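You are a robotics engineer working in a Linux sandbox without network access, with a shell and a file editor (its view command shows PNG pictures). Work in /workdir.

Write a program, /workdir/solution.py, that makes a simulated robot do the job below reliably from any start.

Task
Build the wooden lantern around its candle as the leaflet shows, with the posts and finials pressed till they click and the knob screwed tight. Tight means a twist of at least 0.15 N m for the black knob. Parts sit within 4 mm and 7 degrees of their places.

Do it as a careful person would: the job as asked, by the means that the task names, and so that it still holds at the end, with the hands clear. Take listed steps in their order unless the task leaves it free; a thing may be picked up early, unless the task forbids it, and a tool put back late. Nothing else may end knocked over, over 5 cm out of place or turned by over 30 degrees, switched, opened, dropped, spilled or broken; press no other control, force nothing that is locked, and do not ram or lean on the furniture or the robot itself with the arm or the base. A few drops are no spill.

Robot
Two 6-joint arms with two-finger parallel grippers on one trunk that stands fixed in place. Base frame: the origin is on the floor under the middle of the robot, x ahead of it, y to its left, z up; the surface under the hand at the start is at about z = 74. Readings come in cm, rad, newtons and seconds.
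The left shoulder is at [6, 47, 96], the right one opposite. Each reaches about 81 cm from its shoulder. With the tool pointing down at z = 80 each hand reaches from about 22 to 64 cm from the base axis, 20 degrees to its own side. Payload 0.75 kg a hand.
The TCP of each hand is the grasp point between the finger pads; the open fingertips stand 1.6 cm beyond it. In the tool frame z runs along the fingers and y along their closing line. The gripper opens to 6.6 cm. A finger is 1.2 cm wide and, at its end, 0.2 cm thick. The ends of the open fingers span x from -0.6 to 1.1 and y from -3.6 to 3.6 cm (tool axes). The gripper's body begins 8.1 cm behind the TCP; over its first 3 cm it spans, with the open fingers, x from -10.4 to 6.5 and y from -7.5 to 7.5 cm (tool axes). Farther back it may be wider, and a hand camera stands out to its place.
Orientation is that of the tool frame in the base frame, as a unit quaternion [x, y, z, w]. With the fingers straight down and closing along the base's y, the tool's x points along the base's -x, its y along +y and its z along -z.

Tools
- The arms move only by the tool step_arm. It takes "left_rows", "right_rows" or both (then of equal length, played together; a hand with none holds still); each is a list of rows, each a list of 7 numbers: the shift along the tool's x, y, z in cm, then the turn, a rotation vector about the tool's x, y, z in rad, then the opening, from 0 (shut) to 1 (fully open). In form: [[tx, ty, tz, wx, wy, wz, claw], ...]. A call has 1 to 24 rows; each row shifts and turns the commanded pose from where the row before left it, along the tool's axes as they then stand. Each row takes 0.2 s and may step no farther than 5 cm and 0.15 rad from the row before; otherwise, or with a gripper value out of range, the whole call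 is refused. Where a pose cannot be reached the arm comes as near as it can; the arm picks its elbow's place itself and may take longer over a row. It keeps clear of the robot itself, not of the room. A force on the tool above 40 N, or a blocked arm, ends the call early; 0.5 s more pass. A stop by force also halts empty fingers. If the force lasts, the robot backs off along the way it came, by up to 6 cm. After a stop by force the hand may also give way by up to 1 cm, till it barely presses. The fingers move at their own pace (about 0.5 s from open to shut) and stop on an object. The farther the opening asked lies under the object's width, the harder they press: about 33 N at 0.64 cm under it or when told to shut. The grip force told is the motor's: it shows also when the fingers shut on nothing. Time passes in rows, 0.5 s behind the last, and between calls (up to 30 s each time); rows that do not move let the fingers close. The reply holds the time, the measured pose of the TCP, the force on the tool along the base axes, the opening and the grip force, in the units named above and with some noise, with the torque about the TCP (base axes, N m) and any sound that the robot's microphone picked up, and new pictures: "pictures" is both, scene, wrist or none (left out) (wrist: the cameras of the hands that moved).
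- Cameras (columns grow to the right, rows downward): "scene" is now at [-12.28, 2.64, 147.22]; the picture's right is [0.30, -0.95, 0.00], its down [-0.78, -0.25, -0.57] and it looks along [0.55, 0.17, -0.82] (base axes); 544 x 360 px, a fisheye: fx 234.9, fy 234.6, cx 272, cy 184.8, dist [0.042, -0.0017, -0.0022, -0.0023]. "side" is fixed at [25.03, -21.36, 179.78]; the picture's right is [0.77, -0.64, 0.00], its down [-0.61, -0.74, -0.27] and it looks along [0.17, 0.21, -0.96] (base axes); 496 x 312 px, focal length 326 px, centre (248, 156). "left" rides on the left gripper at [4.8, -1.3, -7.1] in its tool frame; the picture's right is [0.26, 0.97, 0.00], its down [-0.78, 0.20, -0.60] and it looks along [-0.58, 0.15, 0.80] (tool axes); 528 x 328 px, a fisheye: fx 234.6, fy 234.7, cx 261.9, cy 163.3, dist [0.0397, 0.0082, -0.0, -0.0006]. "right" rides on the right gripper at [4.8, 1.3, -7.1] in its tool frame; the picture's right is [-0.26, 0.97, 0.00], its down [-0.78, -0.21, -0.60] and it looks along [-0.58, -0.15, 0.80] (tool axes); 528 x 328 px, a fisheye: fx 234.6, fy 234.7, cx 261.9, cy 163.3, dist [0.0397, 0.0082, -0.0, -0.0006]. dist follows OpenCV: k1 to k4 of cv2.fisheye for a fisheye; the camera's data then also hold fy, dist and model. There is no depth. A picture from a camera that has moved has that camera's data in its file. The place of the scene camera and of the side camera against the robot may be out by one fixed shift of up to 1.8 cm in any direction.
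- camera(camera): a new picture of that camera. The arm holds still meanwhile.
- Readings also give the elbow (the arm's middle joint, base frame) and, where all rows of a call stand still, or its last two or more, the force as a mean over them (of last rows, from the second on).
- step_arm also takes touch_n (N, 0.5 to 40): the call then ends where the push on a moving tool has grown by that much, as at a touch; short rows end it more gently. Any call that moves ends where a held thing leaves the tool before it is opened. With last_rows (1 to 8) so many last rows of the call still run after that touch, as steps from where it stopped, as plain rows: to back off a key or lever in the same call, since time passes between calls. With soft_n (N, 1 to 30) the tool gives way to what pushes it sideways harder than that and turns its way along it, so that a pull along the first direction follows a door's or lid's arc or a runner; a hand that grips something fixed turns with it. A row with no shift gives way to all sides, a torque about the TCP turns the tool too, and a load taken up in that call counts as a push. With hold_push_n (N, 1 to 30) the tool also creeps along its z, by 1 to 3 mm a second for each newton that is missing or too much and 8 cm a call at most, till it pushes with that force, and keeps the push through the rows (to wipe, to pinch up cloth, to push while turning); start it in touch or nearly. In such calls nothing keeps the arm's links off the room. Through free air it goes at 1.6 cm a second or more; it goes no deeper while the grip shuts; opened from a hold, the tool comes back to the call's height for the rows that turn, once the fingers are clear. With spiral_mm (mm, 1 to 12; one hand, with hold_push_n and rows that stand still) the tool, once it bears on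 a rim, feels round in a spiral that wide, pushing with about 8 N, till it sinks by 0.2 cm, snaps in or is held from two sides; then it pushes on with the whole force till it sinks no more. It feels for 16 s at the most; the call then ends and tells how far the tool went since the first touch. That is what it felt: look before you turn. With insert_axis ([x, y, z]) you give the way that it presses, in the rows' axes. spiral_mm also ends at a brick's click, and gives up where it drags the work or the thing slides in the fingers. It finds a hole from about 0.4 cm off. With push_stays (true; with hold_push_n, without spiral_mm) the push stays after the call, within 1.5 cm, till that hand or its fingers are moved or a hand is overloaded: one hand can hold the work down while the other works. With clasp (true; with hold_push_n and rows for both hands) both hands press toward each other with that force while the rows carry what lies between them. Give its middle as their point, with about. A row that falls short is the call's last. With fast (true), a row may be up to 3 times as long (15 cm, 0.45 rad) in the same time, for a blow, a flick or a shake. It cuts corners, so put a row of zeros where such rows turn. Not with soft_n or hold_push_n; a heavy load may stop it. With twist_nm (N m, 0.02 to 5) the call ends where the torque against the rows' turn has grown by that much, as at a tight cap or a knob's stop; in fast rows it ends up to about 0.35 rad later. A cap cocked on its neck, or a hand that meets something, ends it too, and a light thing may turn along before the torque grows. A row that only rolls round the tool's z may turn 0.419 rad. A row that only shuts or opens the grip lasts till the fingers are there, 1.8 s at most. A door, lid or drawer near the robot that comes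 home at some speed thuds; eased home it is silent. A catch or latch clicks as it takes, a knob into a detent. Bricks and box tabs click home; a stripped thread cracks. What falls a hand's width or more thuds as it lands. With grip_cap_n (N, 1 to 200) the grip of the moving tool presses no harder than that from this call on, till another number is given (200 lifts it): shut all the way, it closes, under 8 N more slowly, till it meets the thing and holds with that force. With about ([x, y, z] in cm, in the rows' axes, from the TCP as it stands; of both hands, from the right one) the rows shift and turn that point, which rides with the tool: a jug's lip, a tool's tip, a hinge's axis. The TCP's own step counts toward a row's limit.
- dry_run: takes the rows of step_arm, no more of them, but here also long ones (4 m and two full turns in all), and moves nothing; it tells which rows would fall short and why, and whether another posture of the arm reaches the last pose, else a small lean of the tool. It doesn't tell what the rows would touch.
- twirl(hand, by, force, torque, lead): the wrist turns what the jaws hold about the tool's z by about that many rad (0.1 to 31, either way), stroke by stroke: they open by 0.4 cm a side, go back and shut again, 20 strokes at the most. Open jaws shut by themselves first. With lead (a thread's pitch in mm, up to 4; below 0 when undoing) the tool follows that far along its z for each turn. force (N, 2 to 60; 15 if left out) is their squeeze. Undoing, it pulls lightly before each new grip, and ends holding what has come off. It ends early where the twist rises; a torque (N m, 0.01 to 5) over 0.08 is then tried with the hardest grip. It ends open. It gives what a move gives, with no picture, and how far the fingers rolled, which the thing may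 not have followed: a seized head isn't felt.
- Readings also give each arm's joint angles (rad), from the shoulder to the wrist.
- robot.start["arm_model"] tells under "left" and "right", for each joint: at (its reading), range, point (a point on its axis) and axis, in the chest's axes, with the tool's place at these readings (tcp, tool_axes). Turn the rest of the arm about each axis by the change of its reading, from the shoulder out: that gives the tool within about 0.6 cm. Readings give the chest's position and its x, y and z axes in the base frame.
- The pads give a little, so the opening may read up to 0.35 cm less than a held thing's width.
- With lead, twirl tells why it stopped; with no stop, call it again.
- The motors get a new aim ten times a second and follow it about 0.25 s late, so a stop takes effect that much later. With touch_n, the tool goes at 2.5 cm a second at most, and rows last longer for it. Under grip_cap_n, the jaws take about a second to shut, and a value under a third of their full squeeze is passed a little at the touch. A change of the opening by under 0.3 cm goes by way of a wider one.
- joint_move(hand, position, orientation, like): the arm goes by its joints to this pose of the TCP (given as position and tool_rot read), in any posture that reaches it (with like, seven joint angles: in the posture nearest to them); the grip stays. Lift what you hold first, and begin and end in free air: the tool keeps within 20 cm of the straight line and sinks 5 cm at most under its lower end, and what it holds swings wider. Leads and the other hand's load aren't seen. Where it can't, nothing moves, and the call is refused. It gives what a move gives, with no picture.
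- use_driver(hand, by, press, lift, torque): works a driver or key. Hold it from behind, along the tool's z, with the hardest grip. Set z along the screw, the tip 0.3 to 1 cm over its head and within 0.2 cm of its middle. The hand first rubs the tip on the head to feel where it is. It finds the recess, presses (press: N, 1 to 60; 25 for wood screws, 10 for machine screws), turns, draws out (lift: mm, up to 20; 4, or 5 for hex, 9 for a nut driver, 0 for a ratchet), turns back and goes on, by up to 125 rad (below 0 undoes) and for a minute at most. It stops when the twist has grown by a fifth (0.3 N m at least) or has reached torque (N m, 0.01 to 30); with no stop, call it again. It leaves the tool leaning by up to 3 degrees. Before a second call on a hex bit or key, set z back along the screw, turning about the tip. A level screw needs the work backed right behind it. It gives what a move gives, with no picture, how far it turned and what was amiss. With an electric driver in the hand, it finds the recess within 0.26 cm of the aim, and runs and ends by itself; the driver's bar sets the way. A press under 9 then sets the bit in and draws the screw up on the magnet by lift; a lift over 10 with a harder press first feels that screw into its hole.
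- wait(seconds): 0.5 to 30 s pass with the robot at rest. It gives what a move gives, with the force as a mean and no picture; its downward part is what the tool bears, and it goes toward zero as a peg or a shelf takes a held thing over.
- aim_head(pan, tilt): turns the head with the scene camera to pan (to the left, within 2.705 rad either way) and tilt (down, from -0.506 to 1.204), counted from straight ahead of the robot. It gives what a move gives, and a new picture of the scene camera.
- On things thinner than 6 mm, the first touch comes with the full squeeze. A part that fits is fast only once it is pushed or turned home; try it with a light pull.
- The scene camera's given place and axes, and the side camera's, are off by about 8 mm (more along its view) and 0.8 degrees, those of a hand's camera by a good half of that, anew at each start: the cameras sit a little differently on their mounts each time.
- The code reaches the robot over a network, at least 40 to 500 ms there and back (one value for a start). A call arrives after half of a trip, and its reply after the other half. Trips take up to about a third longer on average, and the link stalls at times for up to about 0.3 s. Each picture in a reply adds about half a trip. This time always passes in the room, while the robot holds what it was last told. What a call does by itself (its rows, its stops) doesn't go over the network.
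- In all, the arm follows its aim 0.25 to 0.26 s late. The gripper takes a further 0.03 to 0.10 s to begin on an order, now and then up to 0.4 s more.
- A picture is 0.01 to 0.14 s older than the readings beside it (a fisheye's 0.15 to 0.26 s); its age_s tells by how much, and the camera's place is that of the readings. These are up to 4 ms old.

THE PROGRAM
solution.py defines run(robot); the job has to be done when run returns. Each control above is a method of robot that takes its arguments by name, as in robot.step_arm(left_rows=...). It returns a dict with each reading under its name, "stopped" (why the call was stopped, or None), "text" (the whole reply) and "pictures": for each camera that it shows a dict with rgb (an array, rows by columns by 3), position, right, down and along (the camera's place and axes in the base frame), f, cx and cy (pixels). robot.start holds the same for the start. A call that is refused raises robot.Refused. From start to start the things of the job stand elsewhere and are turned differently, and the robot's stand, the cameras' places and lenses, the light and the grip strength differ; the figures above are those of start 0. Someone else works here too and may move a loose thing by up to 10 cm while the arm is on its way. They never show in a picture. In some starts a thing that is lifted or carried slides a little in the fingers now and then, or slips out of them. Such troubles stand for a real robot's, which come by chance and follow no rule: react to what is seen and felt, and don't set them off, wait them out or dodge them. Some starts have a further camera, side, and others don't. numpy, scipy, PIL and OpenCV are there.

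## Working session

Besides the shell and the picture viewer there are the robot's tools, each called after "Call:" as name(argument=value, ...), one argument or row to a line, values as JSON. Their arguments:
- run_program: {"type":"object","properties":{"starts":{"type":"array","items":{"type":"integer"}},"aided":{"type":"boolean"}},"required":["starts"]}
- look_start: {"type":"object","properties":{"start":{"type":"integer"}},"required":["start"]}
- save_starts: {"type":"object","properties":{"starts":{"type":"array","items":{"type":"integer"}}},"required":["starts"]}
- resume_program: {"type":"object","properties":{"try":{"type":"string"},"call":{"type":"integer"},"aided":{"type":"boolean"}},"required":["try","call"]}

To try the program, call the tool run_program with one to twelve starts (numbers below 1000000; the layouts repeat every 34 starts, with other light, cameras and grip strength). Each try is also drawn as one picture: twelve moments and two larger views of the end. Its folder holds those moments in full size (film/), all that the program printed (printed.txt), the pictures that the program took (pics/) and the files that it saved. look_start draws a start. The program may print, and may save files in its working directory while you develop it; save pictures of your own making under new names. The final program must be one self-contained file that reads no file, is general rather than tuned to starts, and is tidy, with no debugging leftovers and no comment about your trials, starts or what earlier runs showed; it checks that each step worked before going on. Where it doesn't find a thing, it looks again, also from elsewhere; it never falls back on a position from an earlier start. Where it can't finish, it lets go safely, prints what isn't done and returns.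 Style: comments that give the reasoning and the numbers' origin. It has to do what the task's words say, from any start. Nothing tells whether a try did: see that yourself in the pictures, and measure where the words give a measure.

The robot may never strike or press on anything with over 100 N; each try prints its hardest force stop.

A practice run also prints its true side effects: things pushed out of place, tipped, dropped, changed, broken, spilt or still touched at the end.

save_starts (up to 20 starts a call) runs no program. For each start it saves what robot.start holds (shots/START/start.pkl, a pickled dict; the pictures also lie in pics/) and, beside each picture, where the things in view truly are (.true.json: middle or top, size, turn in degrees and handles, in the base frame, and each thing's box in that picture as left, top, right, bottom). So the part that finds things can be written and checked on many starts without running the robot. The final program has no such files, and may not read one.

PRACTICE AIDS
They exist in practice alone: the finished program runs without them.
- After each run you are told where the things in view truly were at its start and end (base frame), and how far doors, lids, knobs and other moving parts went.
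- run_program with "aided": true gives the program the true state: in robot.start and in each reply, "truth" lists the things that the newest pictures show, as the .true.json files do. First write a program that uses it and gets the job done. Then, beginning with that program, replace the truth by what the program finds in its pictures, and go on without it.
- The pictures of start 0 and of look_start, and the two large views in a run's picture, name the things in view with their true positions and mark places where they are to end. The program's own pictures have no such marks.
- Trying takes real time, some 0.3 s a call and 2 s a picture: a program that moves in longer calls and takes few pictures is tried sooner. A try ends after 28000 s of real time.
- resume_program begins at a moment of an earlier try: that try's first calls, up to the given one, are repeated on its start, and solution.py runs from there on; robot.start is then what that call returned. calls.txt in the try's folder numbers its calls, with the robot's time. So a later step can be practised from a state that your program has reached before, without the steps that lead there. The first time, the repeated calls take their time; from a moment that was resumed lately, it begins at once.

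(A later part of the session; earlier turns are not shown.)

Call:
run_program(
  starts=[253,254,255,256,257,258,259,260,261,262,263,264],
)

```text
start 253: the program ran to its end; ended at 1881 s after 1011 calls; force stops 0; side effects: none; picture: runs/034_start253/film.png
truly, at the start (base frame, cm): lantern base middle [56.4, -7.3, 75.3], turned 88.0 degrees; candle dish middle [45.1, -56.6, 74.7], turned 137.0 degrees; battery candle middle [77.6, -48.1, 78.4], turned -73.0 degrees; cross panel middle [45.9, 28.9, 80.9], turned -98.0 degrees; cross panel middle [51.1, 28.2, 80.9], turned -98.0 degrees; cross panel middle [56.2, 27.5, 80.9], turned -98.0 degrees; cross panel middle [61.4, 26.8, 80.9], turned -98.0 degrees; roof plate middle [47.9, -35.8, 79.2], turned -174.0 degrees; large roof block middle [38.3, -0.2, 74.6], turned -150.0 degrees; medium roof block middle [35.6, -47.3, 75.1], turned -84.0 degrees; small roof block middle [57.3, -40.9, 75.1], turned -40.0 degrees; white bead middle [37.2, 33.9, 75.4], turned -92.0 degrees; corner post middle [44.1, 16.0, 82.0], turned -98.0 degrees; corner post middle [49.3, 15.3, 82.0], turned -98.0 degrees; corner post middle [54.4, 14.6, 82.0], turned -98.0 degrees; corner post middle [59.6, 13.9, 82.0], turned -98.0 degrees
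truly, at the end (base frame, cm): lantern base middle [36.0, 1.5, 75.3], turned 78.0 degrees; candle dish middle [36.1, 1.4, 76.7], turned -69.0 degrees; battery candle middle [36.1, 1.4, 81.2], turned -70.0 degrees; cross panel middle [35.0, -3.4, 82.4], turned 168.0 degrees; cross panel middle [40.9, 0.4, 82.4], turned 78.0 degrees; cross panel middle [37.1, 6.3, 82.4], turned -12.0 degrees; cross panel middle [31.1, 2.4, 82.4], turned -102.0 degrees; roof plate middle [36.0, 1.5, 92.9], turned -12.0 degrees; large roof block middle [36.1, 1.5, 91.1], turned 168.0 degrees; medium roof block middle [36.0, 1.5, 92.3], turned 168.0 degrees; small roof block middle [36.0, 1.5, 93.5], turned -12.0 degrees; white bead middle [36.0, 1.5, 95.0], turned 82.0 degrees; corner post middle [39.9, -4.5, 82.3], turned 168.0 degrees; corner post middle [30.1, -2.4, 82.3], turned 168.0 degrees; corner post middle [41.9, 5.3, 82.3], turned -102.0 degrees; corner post middle [32.1, 7.4, 82.3], turned -102.0 degrees
The lantern is built.

start 254: the program ran to its end; ended at 978 s after 541 calls; force stops 0; side effects: none; picture: runs/034_start254/film.png
truly, at the start (base frame, cm): lantern base middle [40.4, 4.0, 75.3], turned 93.0 degrees; candle dish middle [55.8, -44.2, 74.7], turned 144.0 degrees; battery candle middle [33.3, -40.9, 78.4], turned -80.0 degrees; cross panel middle [44.0, 39.5, 80.9], turned -90.0 degrees; cross panel middle [49.2, 39.5, 80.9], turned -90.0 degrees; cross panel middle [54.4, 39.5, 80.9], turned -90.0 degrees; cross panel middle [59.6, 39.5, 80.9], turned -90.0 degrees; roof plate middle [53.6, -15.9, 79.6], turned -147.0 degrees; large roof block middle [61.9, 5.9, 74.6], turned 48.0 degrees; medium roof block middle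 [40.3, -31.8, 75.1], turned 89.0 degrees; small roof block middle [46.0, -34.2, 75.1], turned -173.0 degrees; white bead middle [31.2, 39.1, 74.9], turned 104.0 degrees; corner post middle [44.0, 26.5, 82.0], turned -90.0 degrees; corner post middle [49.2, 26.5, 82.0], turned -90.0 degrees; corner post middle [54.4, 26.5, 82.0], turned -90.0 degrees; corner post middle [59.6, 26.5, 82.0], turned -90.0 degrees
truly, at the end (base frame, cm): lantern base middle [35.0, 5.8, 75.3], turned 87.0 degrees; candle dish middle [34.9, 5.8, 76.7], turned 84.0 degrees; battery candle middle [35.0, 5.9, 81.2], turned -150.0 degrees; cross panel middle [34.7, 0.8, 82.4], turned -3.0 degrees; cross panel middle [40.0, 5.6, 82.4], turned -93.0 degrees; cross panel middle [30.0, 6.0, 82.4], turned -93.0 degrees; cross panel middle [35.2, 10.8, 82.4], turned 177.0 degrees; roof plate middle [35.0, 5.9, 92.9], turned -93.0 degrees; large roof block middle [61.9, 5.9, 74.6], turned 48.0 degrees; medium roof block middle [40.3, -31.8, 75.1], turned 89.0 degrees; small roof block middle [46.0, -34.2, 75.1], turned -173.0 degrees; white bead middle [31.2, 39.1, 74.9], turned 104.0 degrees; corner post middle [39.7, 0.6, 82.3], turned 177.0 degrees; corner post middle [29.7, 1.1, 82.3], turned 87.0 degrees; corner post middle [40.2, 10.5, 82.3], turned 87.0 degrees; corner post middle [30.2, 11.1, 82.3], turned 177.0 degrees
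The fingers closed to 0.01 cm on the base.
Trouble: the base is not where it was
Trouble: the left hand has no clear way
Trouble: the left hand has no clear way
Trouble: the left hand has no clear way
Trouble: the left hand has no clear way
Trouble: the left hand has no clear way
Trouble: the left hand has no clear way
Not done: large block, medium block, small block, bead, knob, finial, finial, finial, finial

start 255: the program ran to its end; ended at 1901 s after 1095 calls; force stops 0; side effects: none; picture: runs/034_start255/film.png
truly, at the start (base frame, cm): lantern base middle [59.4, 6.7, 75.3], turned -109.0 degrees; candle dish middle [64.4, -44.8, 74.7], turned -165.0 degrees; battery candle middle [35.5, -22.0, 78.9], turned 66.0 degrees; cross panel middle [44.0, 39.5, 80.9], turned -90.0 degrees; cross panel middle [49.2, 39.5, 80.9], turned -90.0 degrees; cross panel middle [54.4, 39.5, 80.9], turned -90.0 degrees; cross panel middle [59.6, 39.5, 80.9], turned -90.0 degrees; roof plate middle [37.8, 2.2, 77.9], turned 141.0 degrees; large roof block middle [42.9, -16.2, 75.1], turned -90.0 degrees; medium roof block middle [48.0, -29.9, 75.1], turned 50.0 degrees; small roof block middle [29.6, -10.7, 74.6], turned -16.0 degrees; white bead middle [38.0, 15.2, 74.9], turned 170.0 degrees; corner post middle [44.0, 26.5, 82.0], turned -90.0 degrees; corner post middle [49.2, 26.5, 82.0], turned -90.0 degrees; corner post middle [54.4, 26.5, 82.0], turned -90.0 degrees; corner post middle [59.6, 26.5, 82.0], turned -90.0 degrees
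truly, at the end (base frame, cm): lantern base middle [36.0, 4.1, 75.3], turned -109.0 degrees; candle dish middle [36.0, 4.0, 76.7], turned -127.0 degrees; battery candle middle [36.1, 4.0, 81.2], turned -71.0 degrees; cross panel middle [34.4, -0.7, 82.4], turned 161.0 degrees; cross panel middle [40.8, 2.4, 82.4], turned 71.0 degrees; cross panel middle [31.3, 5.7, 82.4], turned 72.0 degrees; cross panel middle [37.7, 8.8, 82.4], turned -19.0 degrees; roof plate middle [36.0, 4.2, 92.9], turned 161.0 degrees; large roof block middle [36.0, 4.2, 91.1], turned 71.0 degrees; medium roof block middle [36.0, 4.2, 92.3], turned -19.0 degrees; small roof block middle [36.0, 4.2, 93.5], turned -109.0 degrees; white bead middle [36.0, 4.2, 95.0], turned 164.0 degrees; corner post middle [39.2, -2.3, 82.3], turned 161.0 degrees; corner post middle [29.7, 0.9, 82.3], turned 159.0 degrees; corner post middle [42.4, 7.2, 82.3], turned -109.0 degrees; corner post middle [32.9, 10.4, 82.3], turned -109.0 degrees
Trouble: the right arm was stopped: stopped in row 13 (right hand): the held thing left the tool; the commanded pose is now the measured one
Trouble: the roof is not where it was
The lantern is built.

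start 256: the program ran to its end; ended at 1865 s after 878 calls; force stops 0; side effects: none; picture: runs/034_start256/film.png
truly, at the start (base frame, cm): lantern base middle [55.1, 1.5, 75.3], turned -9.0 degrees; candle dish middle [34.9, -12.0, 74.7], turned -59.0 degrees; battery candle middle [53.9, -40.4, 78.9], turned 32.0 degrees; cross panel middle [37.2, 35.2, 80.9], turned -85.0 degrees; cross panel middle [42.3, 35.6, 80.9], turned -85.0 degrees; cross panel middle [47.5, 36.0, 80.9], turned -85.0 degrees; cross panel middle [52.7, 36.5, 80.9], turned -85.0 degrees; roof plate middle [39.5, -51.2, 79.0], turned 174.0 degrees; large roof block middle [65.4, -31.6, 74.6], turned 14.0 degrees; medium roof block middle [47.5, -12.1, 74.6], turned -171.0 degrees; small roof block middle [51.2, -21.4, 75.1], turned 7.0 degrees; white bead middle [34.8, 21.0, 75.4], turned 93.0 degrees; corner post middle [38.3, 22.2, 82.0], turned -85.0 degrees; corner post middle [43.4, 22.7, 82.0], turned -85.0 degrees; corner post middle [48.6, 23.1, 82.0], turned -85.0 degrees; corner post middle [53.8, 23.5, 82.0], turned -85.0 degrees
truly, at the end (base frame, cm): lantern base middle [30.4, 3.8, 75.3], turned -13.0 degrees; candle dish middle [30.4, 3.8, 76.7], turned 51.0 degrees; battery candle middle [30.5, 3.9, 81.2], turned 95.0 degrees; cross panel middle [29.3, -1.1, 82.4], turned 167.0 degrees; cross panel middle [35.2, 2.7, 82.4], turned 77.0 degrees; cross panel middle [25.5, 4.9, 82.4], turned -103.0 degrees; cross panel middle [31.5, 8.7, 82.4], turned 167.0 degrees; roof plate middle [30.3, 3.8, 92.9], turned -13.0 degrees; large roof block middle [30.3, 3.7, 91.1], turned 79.0 degrees; medium roof block middle [30.3, 3.7, 92.3], turned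 169.0 degrees; small roof block middle [30.3, 3.7, 93.5], turned 168.0 degrees; white bead middle [30.2, 3.8, 95.0], turned -164.0 degrees; corner post middle [34.1, -2.2, 82.3], turned 167.0 degrees; corner post middle [24.4, 0.1, 82.3], turned -103.0 degrees; corner post middle [36.3, 7.6, 82.3], turned -102.0 degrees; corner post middle [26.6, 9.8, 82.3], turned -13.0 degrees
The lantern is built.

start 257: the program ran to its end; ended at 1731 s after 997 calls; force stops 0; side effects: none; picture: runs/034_start257/film.png
truly, at the start (base frame, cm): lantern base middle [55.3, -3.5, 75.3], turned 16.0 degrees; candle dish middle [51.2, -55.8, 74.7], turned 100.0 degrees; battery candle middle [74.2, -30.5, 78.4], turned 107.0 degrees; cross panel middle [45.4, 29.4, 80.9], turned -87.0 degrees; cross panel middle [50.6, 29.7, 80.9], turned -87.0 degrees; cross panel middle [55.8, 30.0, 80.9], turned -87.0 degrees; cross panel middle [61.0, 30.3, 80.9], turned -87.0 degrees; roof plate middle [50.5, -29.5, 79.4], turned 18.0 degrees; large roof block middle [34.9, -15.4, 74.6], turned 160.0 degrees; medium roof block middle [41.6, 1.3, 74.6], turned -48.0 degrees; small roof block middle [53.6, -46.3, 75.1], turned -179.0 degrees; white bead middle [52.1, 22.3, 75.4], turned 162.0 degrees; corner post middle [46.1, 16.5, 82.0], turned -87.0 degrees; corner post middle [51.3, 16.7, 82.0], turned -87.0 degrees; corner post middle [56.5, 17.0, 82.0], turned -87.0 degrees; corner post middle [61.7, 17.3, 82.0], turned -87.0 degrees
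truly, at the end (base frame, cm): lantern base middle [35.5, -2.2, 75.3], turned -25.0 degrees; candle dish middle [35.6, -2.2, 76.7], turned 102.0 degrees; battery candle middle [35.5, -2.2, 81.2], turned 61.0 degrees; cross panel middle [33.3, -6.8, 82.4], turned 155.0 degrees; cross panel middle [40.1, -4.3, 82.4], turned 65.0 degrees; cross panel middle [30.9, -0.1, 82.4], turned -115.0 degrees; cross panel middle [37.5, 2.4, 82.4], turned -25.0 degrees; roof plate middle [35.5, -2.2, 92.9], turned -25.0 degrees; large roof block middle [35.5, -2.1, 91.1], turned 156.0 degrees; medium roof block middle [35.5, -2.2, 92.3], turned 66.0 degrees; small roof block middle [35.5, -2.2, 93.5], turned -25.0 degrees; white bead middle [35.5, -2.2, 95.0], turned 1.0 degrees; corner post middle [37.9, -8.8, 82.3], turned 156.0 degrees; corner post middle [28.9, -4.6, 82.3], turned 156.0 degrees; corner post middle [42.1, 0.2, 82.3], turned -114.0 degrees; corner post middle [33.0, 4.4, 82.3], turned -114.0 degrees
The lantern is built.

start 258: the program ran to its end; ended at 1761 s after 1010 calls; force stops 0; side effects: none; picture: runs/034_start258/film.png
truly, at the start (base frame, cm): lantern base middle [55.5, -8.3, 75.3], turned -100.0 degrees; candle dish middle [32.9, -58.2, 74.7], turned 5.0 degrees; battery candle middle [57.2, -52.8, 78.9], turned -177.0 degrees; cross panel middle [45.8, 27.5, 80.9], turned -98.0 degrees; cross panel middle [51.0, 26.8, 80.9], turned -98.0 degrees; cross panel middle [56.1, 26.1, 80.9], turned -98.0 degrees; cross panel middle [61.3, 25.4, 80.9], turned -98.0 degrees; roof plate middle [51.1, -35.0, 79.6], turned 151.0 degrees; large roof block middle [42.1, -20.5, 74.6], turned -94.0 degrees; medium roof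 block middle [33.4, -8.6, 74.6], turned 31.0 degrees; small roof block middle [59.9, -22.7, 74.6], turned 95.0 degrees; white bead middle [41.0, 0.8, 74.9], turned -22.0 degrees; corner post middle [44.1, 14.6, 82.0], turned -98.0 degrees; corner post middle [49.3, 13.9, 82.0], turned -98.0 degrees; corner post middle [54.4, 13.2, 82.0], turned -98.0 degrees; corner post middle [59.6, 12.6, 82.0], turned -98.0 degrees
truly, at the end (base frame, cm): lantern base middle [35.3, -3.3, 75.3], turned -93.0 degrees; candle dish middle [35.3, -3.3, 76.7], turned -36.0 degrees; battery candle middle [35.4, -3.3, 81.2], turned 2.0 degrees; cross panel middle [35.0, -8.3, 82.4], turned 177.0 degrees; cross panel middle [40.3, -3.6, 82.4], turned -93.0 degrees; cross panel middle [30.3, -3.2, 82.4], turned -93.0 degrees; cross panel middle [35.6, 1.6, 82.4], turned -3.0 degrees; roof plate middle [35.3, -3.3, 92.9], turned 87.0 degrees; large roof block middle [35.2, -3.3, 91.1], turned 177.0 degrees; medium roof block middle [35.3, -3.3, 92.3], turned -93.0 degrees; small roof block middle [35.2, -3.3, 93.5], turned 177.0 degrees; white bead middle [35.2, -3.3, 95.0], turned -54.0 degrees; corner post middle [40.0, -8.6, 82.3], turned 177.0 degrees; corner post middle [30.0, -8.1, 82.3], turned 177.0 degrees; corner post middle [40.5, 1.4, 82.3], turned 178.0 degrees; corner post middle [30.5, 1.9, 82.3], turned -92.0 degrees
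The lantern is built.

start 259: the program ran to its end; ended at 2088 s after 1161 calls; force stops 3, the hardest at 59 N; side effects: none; picture: runs/034_start259/film.png
truly, at the start (base frame, cm): lantern base middle [47.2, 3.2, 75.3], turned -1.0 degrees; candle dish middle [45.2, -37.6, 75.2], turned -177.0 degrees; battery candle middle [41.2, -48.1, 78.4], turned -121.0 degrees; cross panel middle [38.7, 37.8, 80.9], turned -81.0 degrees; cross panel middle [43.9, 38.6, 80.9], turned -81.0 degrees; cross panel middle [49.0, 39.5, 80.9], turned -81.0 degrees; cross panel middle [54.1, 40.3, 80.9], turned -81.0 degrees; roof plate middle [50.7, -20.4, 79.6], turned -86.0 degrees; large roof block middle [31.5, -20.1, 75.1], turned -79.0 degrees; medium roof block middle [36.5, -34.7, 75.1], turned 25.0 degrees; small roof block middle [34.6, -10.6, 74.6], turned -150.0 degrees; white bead middle [49.9, 30.6, 75.4], turned 100.0 degrees; corner post middle [40.8, 25.0, 82.0], turned -81.0 degrees; corner post middle [46.0, 25.8, 82.0], turned -81.0 degrees; corner post middle [51.1, 26.6, 82.0], turned -81.0 degrees; corner post middle [56.2, 27.5, 82.0], turned -81.0 degrees
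truly, at the end (base frame, cm): lantern base middle [29.5, 4.3, 75.3], turned 3.0 degrees; candle dish middle [29.4, 4.2, 76.7], turned -11.0 degrees; battery candle middle [29.4, 4.2, 81.2], turned 163.0 degrees; cross panel middle [29.8, -0.7, 82.4], turned 3.0 degrees; cross panel middle [34.5, 4.6, 82.4], turned -87.0 degrees; cross panel middle [24.5, 3.9, 82.4], turned 93.0 degrees; cross panel middle [29.2, 9.2, 82.4], turned -177.0 degrees; roof plate middle [29.5, 4.2, 92.9], turned 4.0 degrees; large roof block middle [29.5, 4.2, 91.1], turned -175.0 degrees; medium roof block middle [29.5, 4.2, 92.3], turned -85.0 degrees; small roof block middle [29.4, 4.2, 93.5], turned -176.0 degrees; white bead middle [29.5, 4.2, 95.0], turned 168.0 degrees; corner post middle [34.7, -0.4, 82.3], turned -177.0 degrees; corner post middle [24.8, -1.0, 82.3], turned 93.0 degrees; corner post middle [34.2, 9.6, 82.3], turned 93.0 degrees; corner post middle [24.2, 9.0, 82.3], turned -176.0 degrees
Trouble: the right arm was stopped: stopped in row 16 (right hand): the held thing left the tool; the commanded pose is now the measured one
Trouble: the finial is not where it was
Trouble: the finial lies on its side
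Trouble: the finial has not clicked
Trouble: the finial lies on its side
The fingers closed to 0.0 cm on the finial.
Trouble: the finial is not where it was
Trouble: the finial lies on its side
Trouble: the finial does not go in
Trouble: the right arm was stopped: stopped in row 20 (right hand): the force on the tool passed its limit at 59 N (the readings are from after the stop); the commanded pose is now the measured one
Trouble: the finial is not where it was
Trouble: the finial lies on its side
Trouble: the right arm was stopped: stopped in row 5 (right hand): the force on the tool passed its limit at 53 N (the readings are from after the stop); the commanded pose is now the measured one
Not done: finial

start 260: the program ran to its end; ended at 2009 s after 1187 calls; force stops 0; side effects: none; picture: runs/034_start260/film.png
truly, at the start (base frame, cm): lantern base middle [49.5, 10.6, 75.3], turned -98.0 degrees; candle dish middle [56.3, -2.5, 74.7], turned -89.0 degrees; battery candle middle [71.2, -20.4, 78.4], turned -83.0 degrees; cross panel middle [45.7, 46.9, 80.9], turned -89.0 degrees; cross panel middle [50.9, 47.0, 80.9], turned -89.0 degrees; cross panel middle [56.1, 47.1, 80.9], turned -89.0 degrees; cross panel middle [61.3, 47.1, 80.9], turned -89.0 degrees; roof plate middle [38.7, -6.7, 79.6], turned -83.0 degrees; medium roof block middle [35.2, 1.7, 74.6], turned -163.0 degrees; small roof block middle [50.0, -30.4, 75.1], turned -3.0 degrees; white bead middle [57.7, 39.1, 75.4], turned -84.0 degrees; corner post middle [45.9, 33.9, 82.0], turned -89.0 degrees; corner post middle [51.1, 34.0, 82.0], turned -89.0 degrees; corner post middle [56.3, 34.1, 82.0], turned -89.0 degrees; corner post middle [61.5, 34.1,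 82.0], turned -89.0 degrees; black knob middle [65.4, 18.8, 75.5], turned 49.0 degrees
truly, at the end (base frame, cm): lantern base middle [36.6, 7.9, 75.3], turned -76.0 degrees; candle dish middle [36.6, 8.0, 76.7], turned -46.0 degrees; battery candle middle [36.7, 8.0, 81.2], turned -11.0 degrees; cross panel middle [37.8, 3.0, 82.4], turned -166.0 degrees; cross panel middle [41.5, 9.1, 82.4], turned 104.0 degrees; cross panel middle [31.8, 6.7, 82.4], turned -76.0 degrees; cross panel middle [35.4, 12.7, 82.4], turned 14.0 degrees; roof plate middle [36.6, 7.9, 92.9], turned -76.0 degrees; large roof block middle [36.7, 8.0, 91.1], turned -166.0 degrees; medium roof block middle [36.7, 8.0, 92.3], turned -76.0 degrees; small roof block middle [36.7, 8.0, 93.5], turned -166.0 degrees; white bead middle [36.7, 7.9, 95.0], turned -97.0 degrees; corner post middle [42.6, 4.3, 82.3], turned -166.0 degrees; corner post middle [32.9, 1.9, 82.3], turned -166.0 degrees; corner post middle [40.2, 14.0, 82.3], turned -166.0 degrees; corner post middle [30.5, 11.6, 82.3], turned -166.0 degrees
Trouble: the finial lies on its side
Trouble: the finial does not go in
Trouble: the finial has not clicked
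The lantern is built.

start 261: the program ran to its end; ended at 1714 s after 1013 calls; force stops 0; side effects: none; picture: runs/034_start261/film.png
truly, at the start (base frame, cm): lantern base middle [58.9, 8.3, 75.3], turned -165.0 degrees; candle dish middle [51.0, -31.3, 75.2], turned 83.0 degrees; battery candle middle [69.9, -44.8, 78.4], turned -118.0 degrees; cross panel middle [45.5, 45.1, 80.9], turned -101.0 degrees; cross panel middle [50.6, 44.0, 80.9], turned -101.0 degrees; cross panel middle [55.7, 43.0, 80.9], turned -101.0 degrees; cross panel middle [60.8, 42.0, 80.9], turned -101.0 degrees; roof plate middle [59.0, -8.5, 79.2], turned -92.0 degrees; large roof block middle [44.0, -19.1, 75.1], turned -79.0 degrees; medium roof block middle [32.8, -5.4, 74.6], turned -31.0 degrees; small roof block middle [29.6, -39.8, 74.6], turned -154.0 degrees; white bead middle [40.7, 4.7, 74.9], turned 156.0 degrees; corner post middle [43.0, 32.3, 82.0], turned -101.0 degrees; corner post middle [48.1, 31.3, 82.0], turned -101.0 degrees; corner post middle [53.2, 30.3, 82.0], turned -101.0 degrees; corner post middle [58.2, 29.2, 82.0], turned -101.0 degrees
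truly, at the end (base frame, cm): lantern base middle [35.5, 7.2, 75.3], turned 178.0 degrees; candle dish middle [35.4, 7.1, 76.7], turned -111.0 degrees; battery candle middle [35.5, 7.1, 81.2], turned -63.0 degrees; cross panel middle [35.3, 2.1, 82.4], turned -2.0 degrees; cross panel middle [40.4, 7.0, 82.4], turned -92.0 degrees; cross panel middle [30.4, 7.3, 82.4], turned 88.0 degrees; cross panel middle [35.7, 12.1, 82.4], turned 178.0 degrees; roof plate middle [35.5, 7.2, 92.9], turned -2.0 degrees; large roof block middle [35.5, 7.2, 91.1], turned 88.0 degrees; medium roof block middle [35.5, 7.2, 92.3], turned -92.0 degrees; small roof block middle [35.5, 7.2, 93.5], turned 88.0 degrees; white bead middle [35.5, 7.2, 95.0], turned 51.0 degrees; corner post middle [40.3, 2.0, 82.3], turned 178.0 degrees; corner post middle [30.3, 2.3, 82.3], turned -92.0 degrees; corner post middle [40.6, 12.0, 82.3], turned -93.0 degrees; corner post middle [30.6, 12.3, 82.3], turned -2.0 degrees
Trouble: the finial has not clicked
The lantern is built.

start 262: the program ran to its end; ended at 1912 s after 910 calls; force stops 0; side effects: none; picture: runs/034_start262/film.png
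truly, at the start (base frame, cm): lantern base middle [58.8, 3.8, 75.3], turned -95.0 degrees; candle dish middle [54.3, -30.6, 75.2], turned -178.0 degrees; battery candle middle [71.3, -43.7, 78.4], turned 2.0 degrees; cross panel middle [44.0, 39.5, 80.9], turned -90.0 degrees; cross panel middle [49.2, 39.5, 80.9], turned -90.0 degrees; cross panel middle [54.4, 39.5, 80.9], turned -90.0 degrees; cross panel middle [59.6, 39.5, 80.9], turned -90.0 degrees; roof plate middle [65.9, -28.3, 79.4], turned 170.0 degrees; large roof block middle [44.1, -34.0, 75.1], turned 179.0 degrees; medium roof block middle [42.9, -24.7, 75.1], turned -90.0 degrees; white bead middle [41.0, 16.5, 74.9], turned -115.0 degrees; corner post middle [44.0, 26.5, 82.0], turned -90.0 degrees; corner post middle [49.2, 26.5, 82.0], turned -90.0 degrees; corner post middle [54.4, 26.5, 82.0], turned -90.0 degrees; corner post middle [59.6, 26.5, 82.0], turned -90.0 degrees; black knob middle [33.6, 15.6, 75.5], turned -151.0 degrees
truly, at the end (base frame, cm): lantern base middle [35.6, 5.7, 75.3], turned -98.0 degrees; candle dish middle [35.7, 5.8, 76.7], turned 87.0 degrees; battery candle middle [35.7, 5.8, 81.2], turned 77.0 degrees; cross panel middle [35.0, 0.8, 82.4], turned 172.0 degrees; cross panel middle [40.6, 5.0, 82.4], turned -98.0 degrees; cross panel middle [30.7, 6.4, 82.4], turned 82.0 degrees; cross panel middle [36.4, 10.7, 82.4], turned -8.0 degrees; roof plate middle [35.7, 5.8, 92.9], turned -98.0 degrees; large roof block middle [35.7, 5.9, 91.1], turned -8.0 degrees; medium roof block middle [35.7, 5.8, 92.3], turned 172.0 degrees; small roof block middle [35.7, 5.8, 93.5], turned 172.0 degrees; white bead middle [35.8, 5.8, 95.0], turned -92.0 degrees; corner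 post middle [39.9, 0.1, 82.3], turned 172.0 degrees; corner post middle [30.0, 1.5, 82.3], turned -9.0 degrees; corner post middle [41.3, 10.0, 82.3], turned 82.0 degrees; corner post middle [31.4, 11.4, 82.3], turned 172.0 degrees
The lantern is built.

start 263: the program ran to its end; ended at 1840 s after 1001 calls; force stops 0; side effects: none; picture: runs/034_start263/film.png
truly, at the start (base frame, cm): lantern base middle [58.6, -3.3, 75.3], turned -92.0 degrees; candle dish middle [62.7, -57.4, 74.7], turned -99.0 degrees; battery candle middle [59.1, -43.9, 78.9], turned 25.0 degrees; cross panel middle [46.7, 28.4, 80.9], turned -96.0 degrees; cross panel middle [51.9, 27.8, 80.9], turned -96.0 degrees; cross panel middle [57.1, 27.3, 80.9], turned -96.0 degrees; cross panel middle [62.2, 26.8, 80.9], turned -96.0 degrees; roof plate middle [55.1, -29.9, 79.6], turned -27.0 degrees; large roof block middle [38.7, -11.0, 74.6], turned -139.0 degrees; medium roof block middle [48.7, -20.5, 74.6], turned -54.0 degrees; small roof block middle [39.6, -42.2, 75.1], turned -179.0 degrees; white bead middle [47.7, 0.0, 74.9], turned -149.0 degrees; corner post middle [45.4, 15.4, 82.0], turned -96.0 degrees; corner post middle [50.6, 14.9, 82.0], turned -96.0 degrees; corner post middle [55.7, 14.4, 82.0], turned -96.0 degrees; corner post middle [60.9, 13.9, 82.0], turned -96.0 degrees
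truly, at the end (base frame, cm): lantern base middle [35.4, -3.2, 75.3], turned -97.0 degrees; candle dish middle [35.4, -3.1, 76.7], turned 2.0 degrees; battery candle middle [35.4, -3.1, 81.2], turned -103.0 degrees; cross panel middle [34.8, -8.1, 82.4], turned 173.0 degrees; cross panel middle [40.3, -3.8, 82.4], turned -97.0 degrees; cross panel middle [30.4, -2.6, 82.4], turned -97.0 degrees; cross panel middle [36.0, 1.8, 82.4], turned -7.0 degrees; roof plate middle [35.4, -3.2, 92.9], turned 82.0 degrees; large roof block middle [35.4, -3.1, 91.1], turned -8.0 degrees; medium roof block middle [35.3, -3.2, 92.3], turned -98.0 degrees; small roof block middle [35.3, -3.2, 93.5], turned 82.0 degrees; white bead middle [35.4, -3.2, 95.0], turned 175.0 degrees; corner post middle [39.7, -8.7, 82.3], turned 173.0 degrees; corner post middle [29.8, -7.5, 82.3], turned 173.0 degrees; corner post middle [41.0, 1.2, 82.3], turned 173.0 degrees; corner post middle [31.0, 2.4, 82.3], turned -97.0 degrees
Trouble: the large block is not where it was
The lantern is built.

start 264: the program ran to its end; ended at 1612 s after 951 calls; force stops 0; side effects: none; picture: runs/034_start264/film.png
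truly, at the start (base frame, cm): lantern base middle [50.7, -7.5, 75.3], turned -112.0 degrees; candle dish middle [47.5, -49.4, 75.2], turned -76.0 degrees; battery candle middle [54.7, -48.1, 78.9], turned -90.0 degrees; cross panel middle [39.0, 24.5, 80.9], turned -90.0 degrees; cross panel middle [44.2, 24.5, 80.9], turned -90.0 degrees; cross panel middle [49.4, 24.5, 80.9], turned -90.0 degrees; cross panel middle [54.6, 24.5, 80.9], turned -90.0 degrees; roof plate middle [53.8, -32.9, 79.6], turned 156.0 degrees; large roof block middle [34.9, -13.9, 74.6], turned -84.0 degrees; medium roof block middle [42.0, -36.9, 75.1], turned -114.0 degrees; small roof block middle [62.8, -42.3, 74.6], turned 102.0 degrees; white bead middle [33.6, 35.1, 74.9], turned 29.0 degrees; corner post middle [39.0, 11.5, 82.0], turned -90.0 degrees; corner post middle [44.2, 11.5, 82.0], turned -90.0 degrees; corner post middle [49.4, 11.5, 82.0], turned -90.0 degrees; corner post middle [54.6, 11.5, 82.0], turned -90.0 degrees
truly, at the end (base frame, cm): lantern base middle [31.0, -5.5, 75.3], turned -99.0 degrees; candle dish middle [31.0, -5.5, 76.7], turned -89.0 degrees; battery candle middle [31.0, -5.5, 81.2], turned 123.0 degrees; cross panel middle [30.3, -10.4, 82.4], turned 171.0 degrees; cross panel middle [35.9, -6.3, 82.4], turned 81.0 degrees; cross panel middle [26.0, -4.8, 82.4], turned 81.0 degrees; cross panel middle [31.8, -0.6, 82.4], turned -9.0 degrees; roof plate middle [31.0, -5.4, 92.9], turned 171.0 degrees; large roof block middle [31.0, -5.4, 91.1], turned 170.0 degrees; medium roof block middle [31.0, -5.4, 92.3], turned -99.0 degrees; small roof block middle [31.0, -5.4, 93.5], turned 171.0 degrees; white bead middle [31.1, -5.4, 95.0], turned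 -126.0 degrees; corner post middle [35.2, -11.2, 82.3], turned 171.0 degrees; corner post middle [25.3, -9.7, 82.3], turned 171.0 degrees; corner post middle [36.7, -1.3, 82.3], turned -99.0 degrees; corner post middle [26.8, 0.2, 82.3], turned -98.0 degrees
Trouble: the knob is not where it was
The lantern is built.
```

```bash
cd /workdir; timeout 60 python u104.py 034; cmp solution.py keep/solution_034.py && echo same; cat u104.py
```

```text
same
import sys,glob,os,numpy as np,cv2
from PIL import Image
from tools import sheet
run=sys.argv[1]; D=sorted(glob.glob(f'runs/{run}_start*'))
ims=[];lab=[]
for d in D:
    im=np.array(Image.open(sorted(glob.glob(d+'/film/*.png'))[-1]).convert('RGB'))[130:290,190:470]
    ims.append(cv2.resize(im,None,fx=2,fy=2,interpolation=cv2.INTER_CUBIC)); lab.append(d.split('start')[1])
sheet(ims,3,'v/a.png',1,lab)
ims=[];lab=[]
for d in D:
    F=sorted(glob.glob(d+'/pics/*.png'),key=lambda f:int(os.path.basename(f).split('_')[0]))
    im=np.array(Image.open(F[-1]).convert('RGB')); ims.append(cv2.resize(im,(528,328))); lab.append(d.split('start')[1]+' '+os.path.basename(F[-1]))
sheet(ims,3,'v/b.png',1,lab)
```

View /workdir/runs/034_start259/film.png

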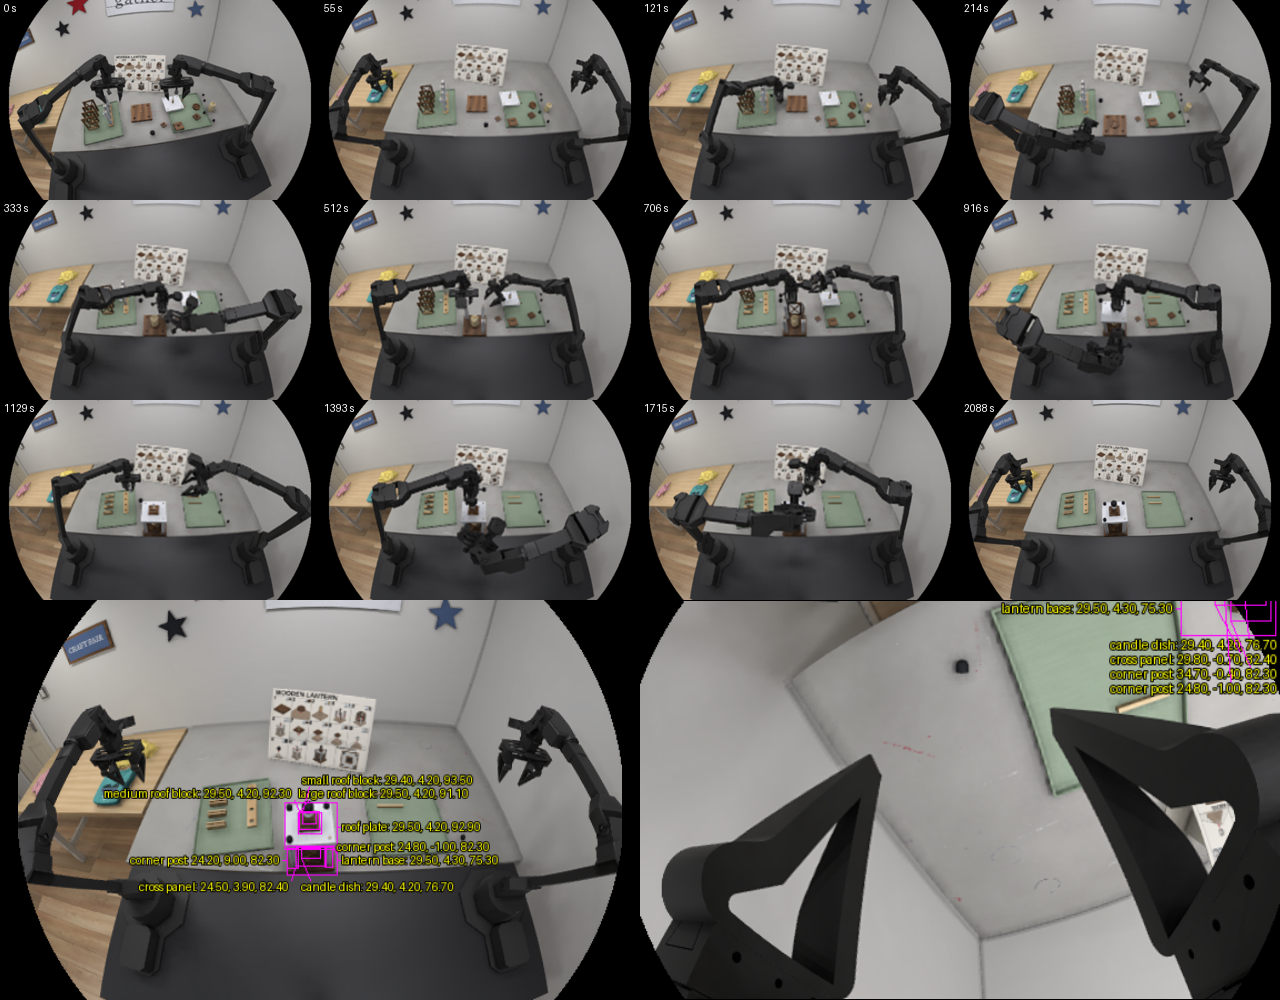

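View /workdir/runs/034_start254/film.png

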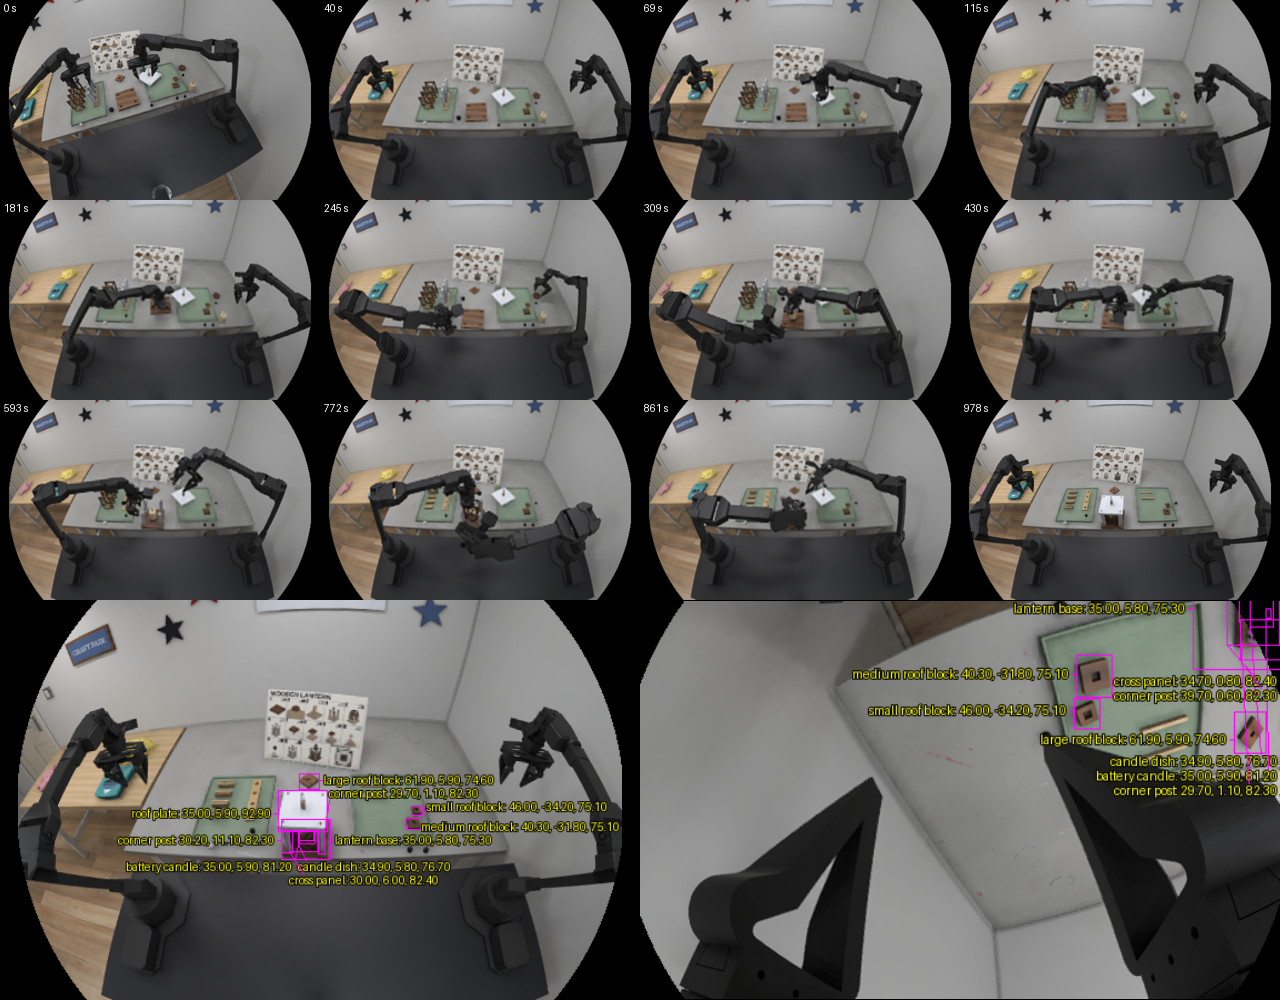

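View /workdir/v/a.png

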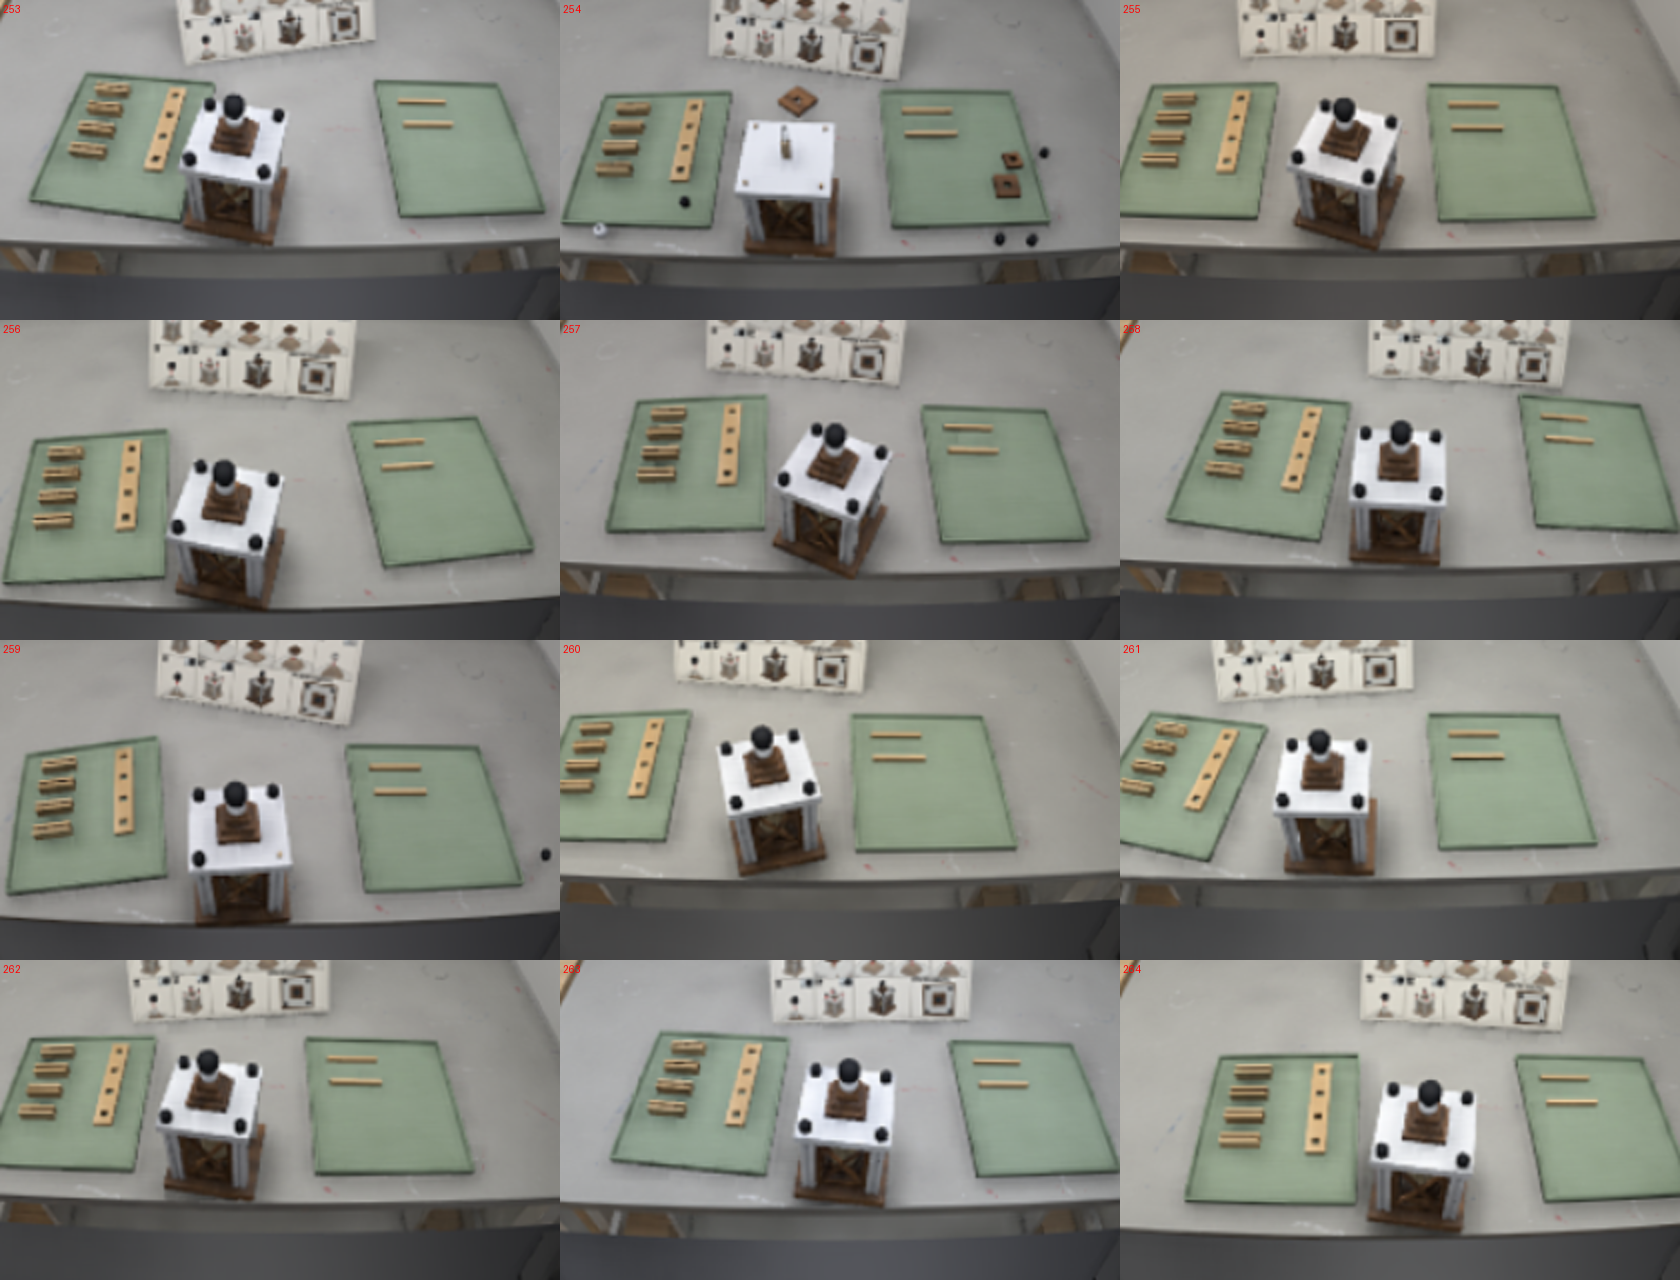

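View /workdir/v/b.png

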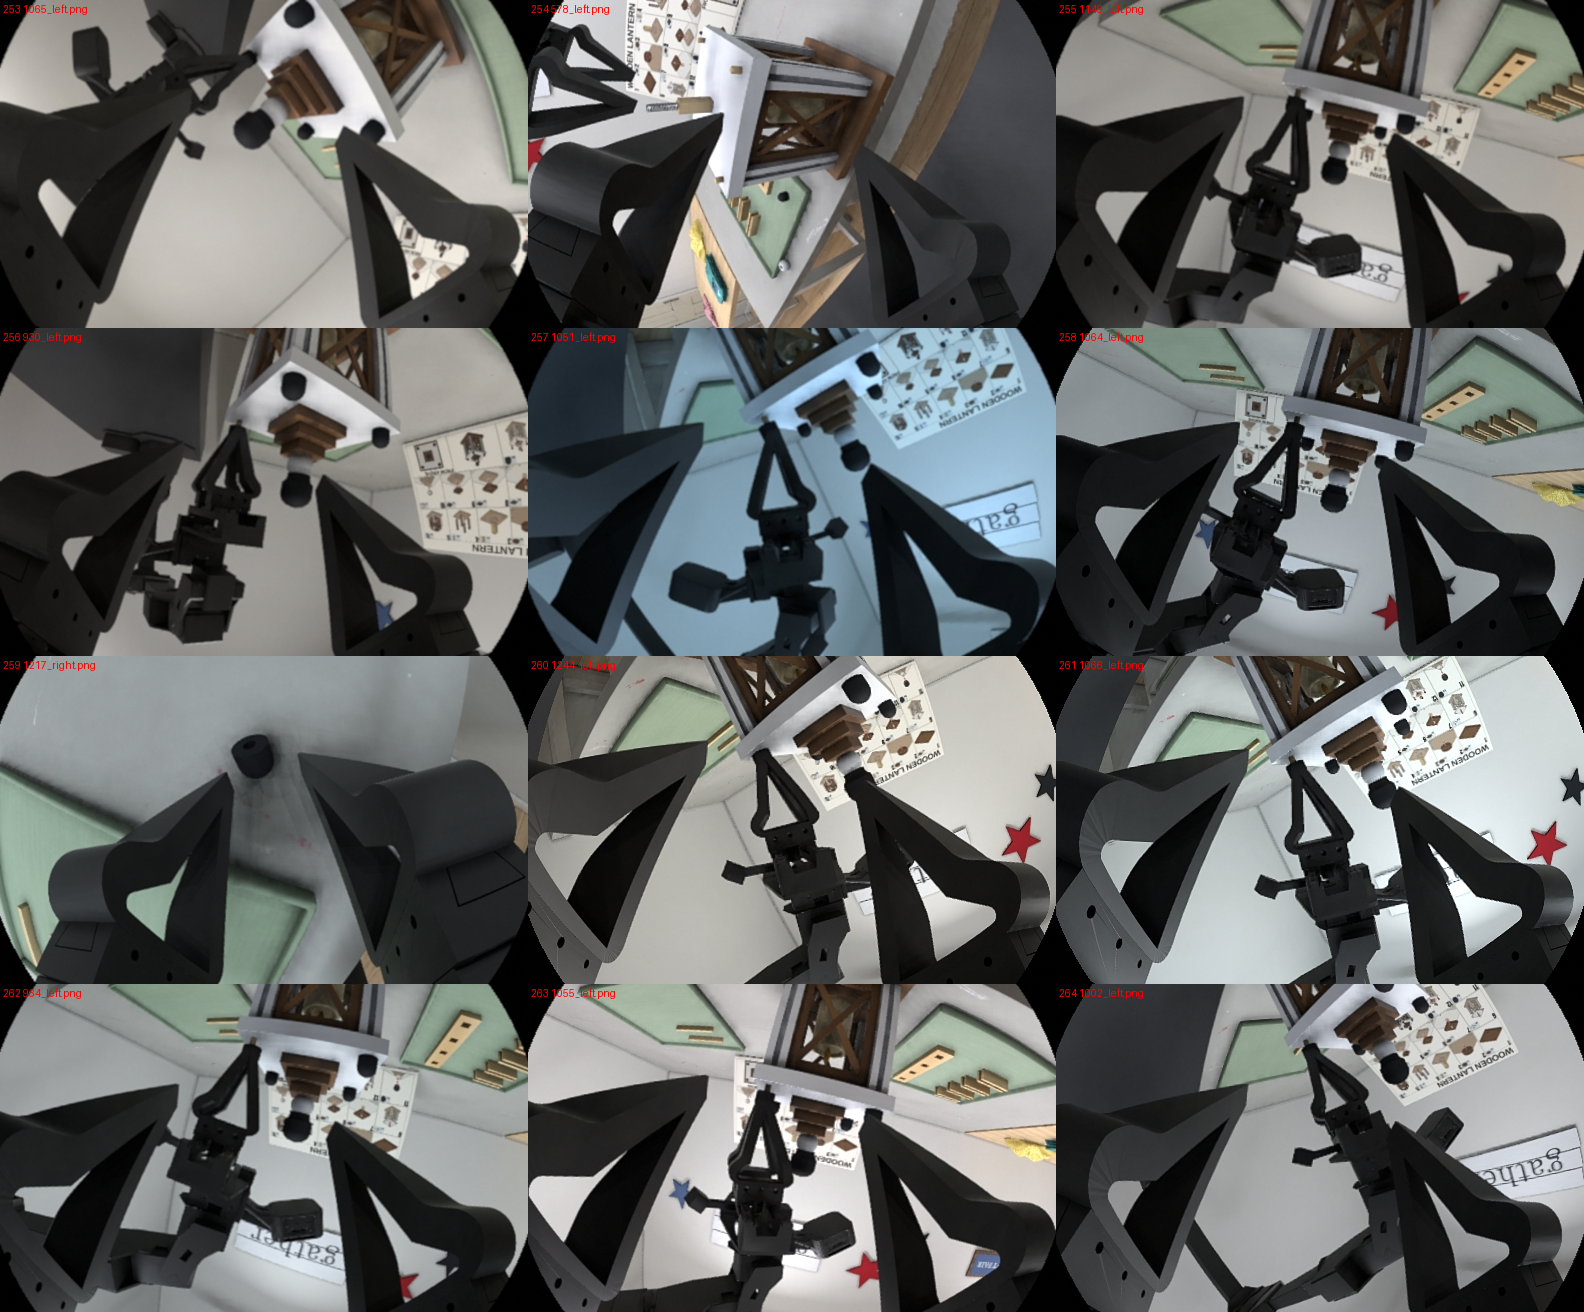

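```bash
cd /workdir; for d in runs/034_*; do echo $d $(grep -ic "thud" $d/calls.txt) $(grep -ic click $d/calls.txt) $(grep -ic "left the tool" $d/calls.txt); done; grep -i "passed its limit" runs/034_start259/calls.txt | cut -c1-250; head -c 600 runs/034_start259/calls.txt
```

```text
runs/034_start253 0 0 0
runs/034_start254 0 0 0
runs/034_start255 0 0 0
runs/034_start256 0 0 0
runs/034_start257 0 0 0
runs/034_start258 0 0 0
runs/034_start259 0 0 0
runs/034_start260 0 0 0
runs/034_start261 0 0 0
runs/034_start262 0 0 0
runs/034_start263 0 0 0
runs/034_start264 0 0 0
1 0.8 s joint_move
2 1.7 s joint_move
3 6.0 s step_arm
4 10.1 s step_arm
5 11.3 s aim_head
6 13.0 s step_arm
7 18.6 s step_arm
8 21.9 s step_arm
9 22.0 s camera
10 26.0 s step_arm
11 26.1 s camera
12 29.5 s step_arm
13 29.6 s camera
14 34.9 s step_arm
15 35.0 s camera
16 39.6 s step_arm
17 39.8 s camera
18 43.2 s step_arm
19 43.4 s camera
20 48.4 s step_arm
21 48.6 s camera
22 52.0 s step_arm
23 52.2 s camera
24 54.8 s step_arm
25 60.5 s step_arm
26 63.8 s step_arm
27 63.9 s camera
28 68.1 s step_arm
29 68.2 s camera
30 71.7 s step_arm
31 71.9 s camera
32 76.8 s step_arm
33 76.9 s camera
34 80
```

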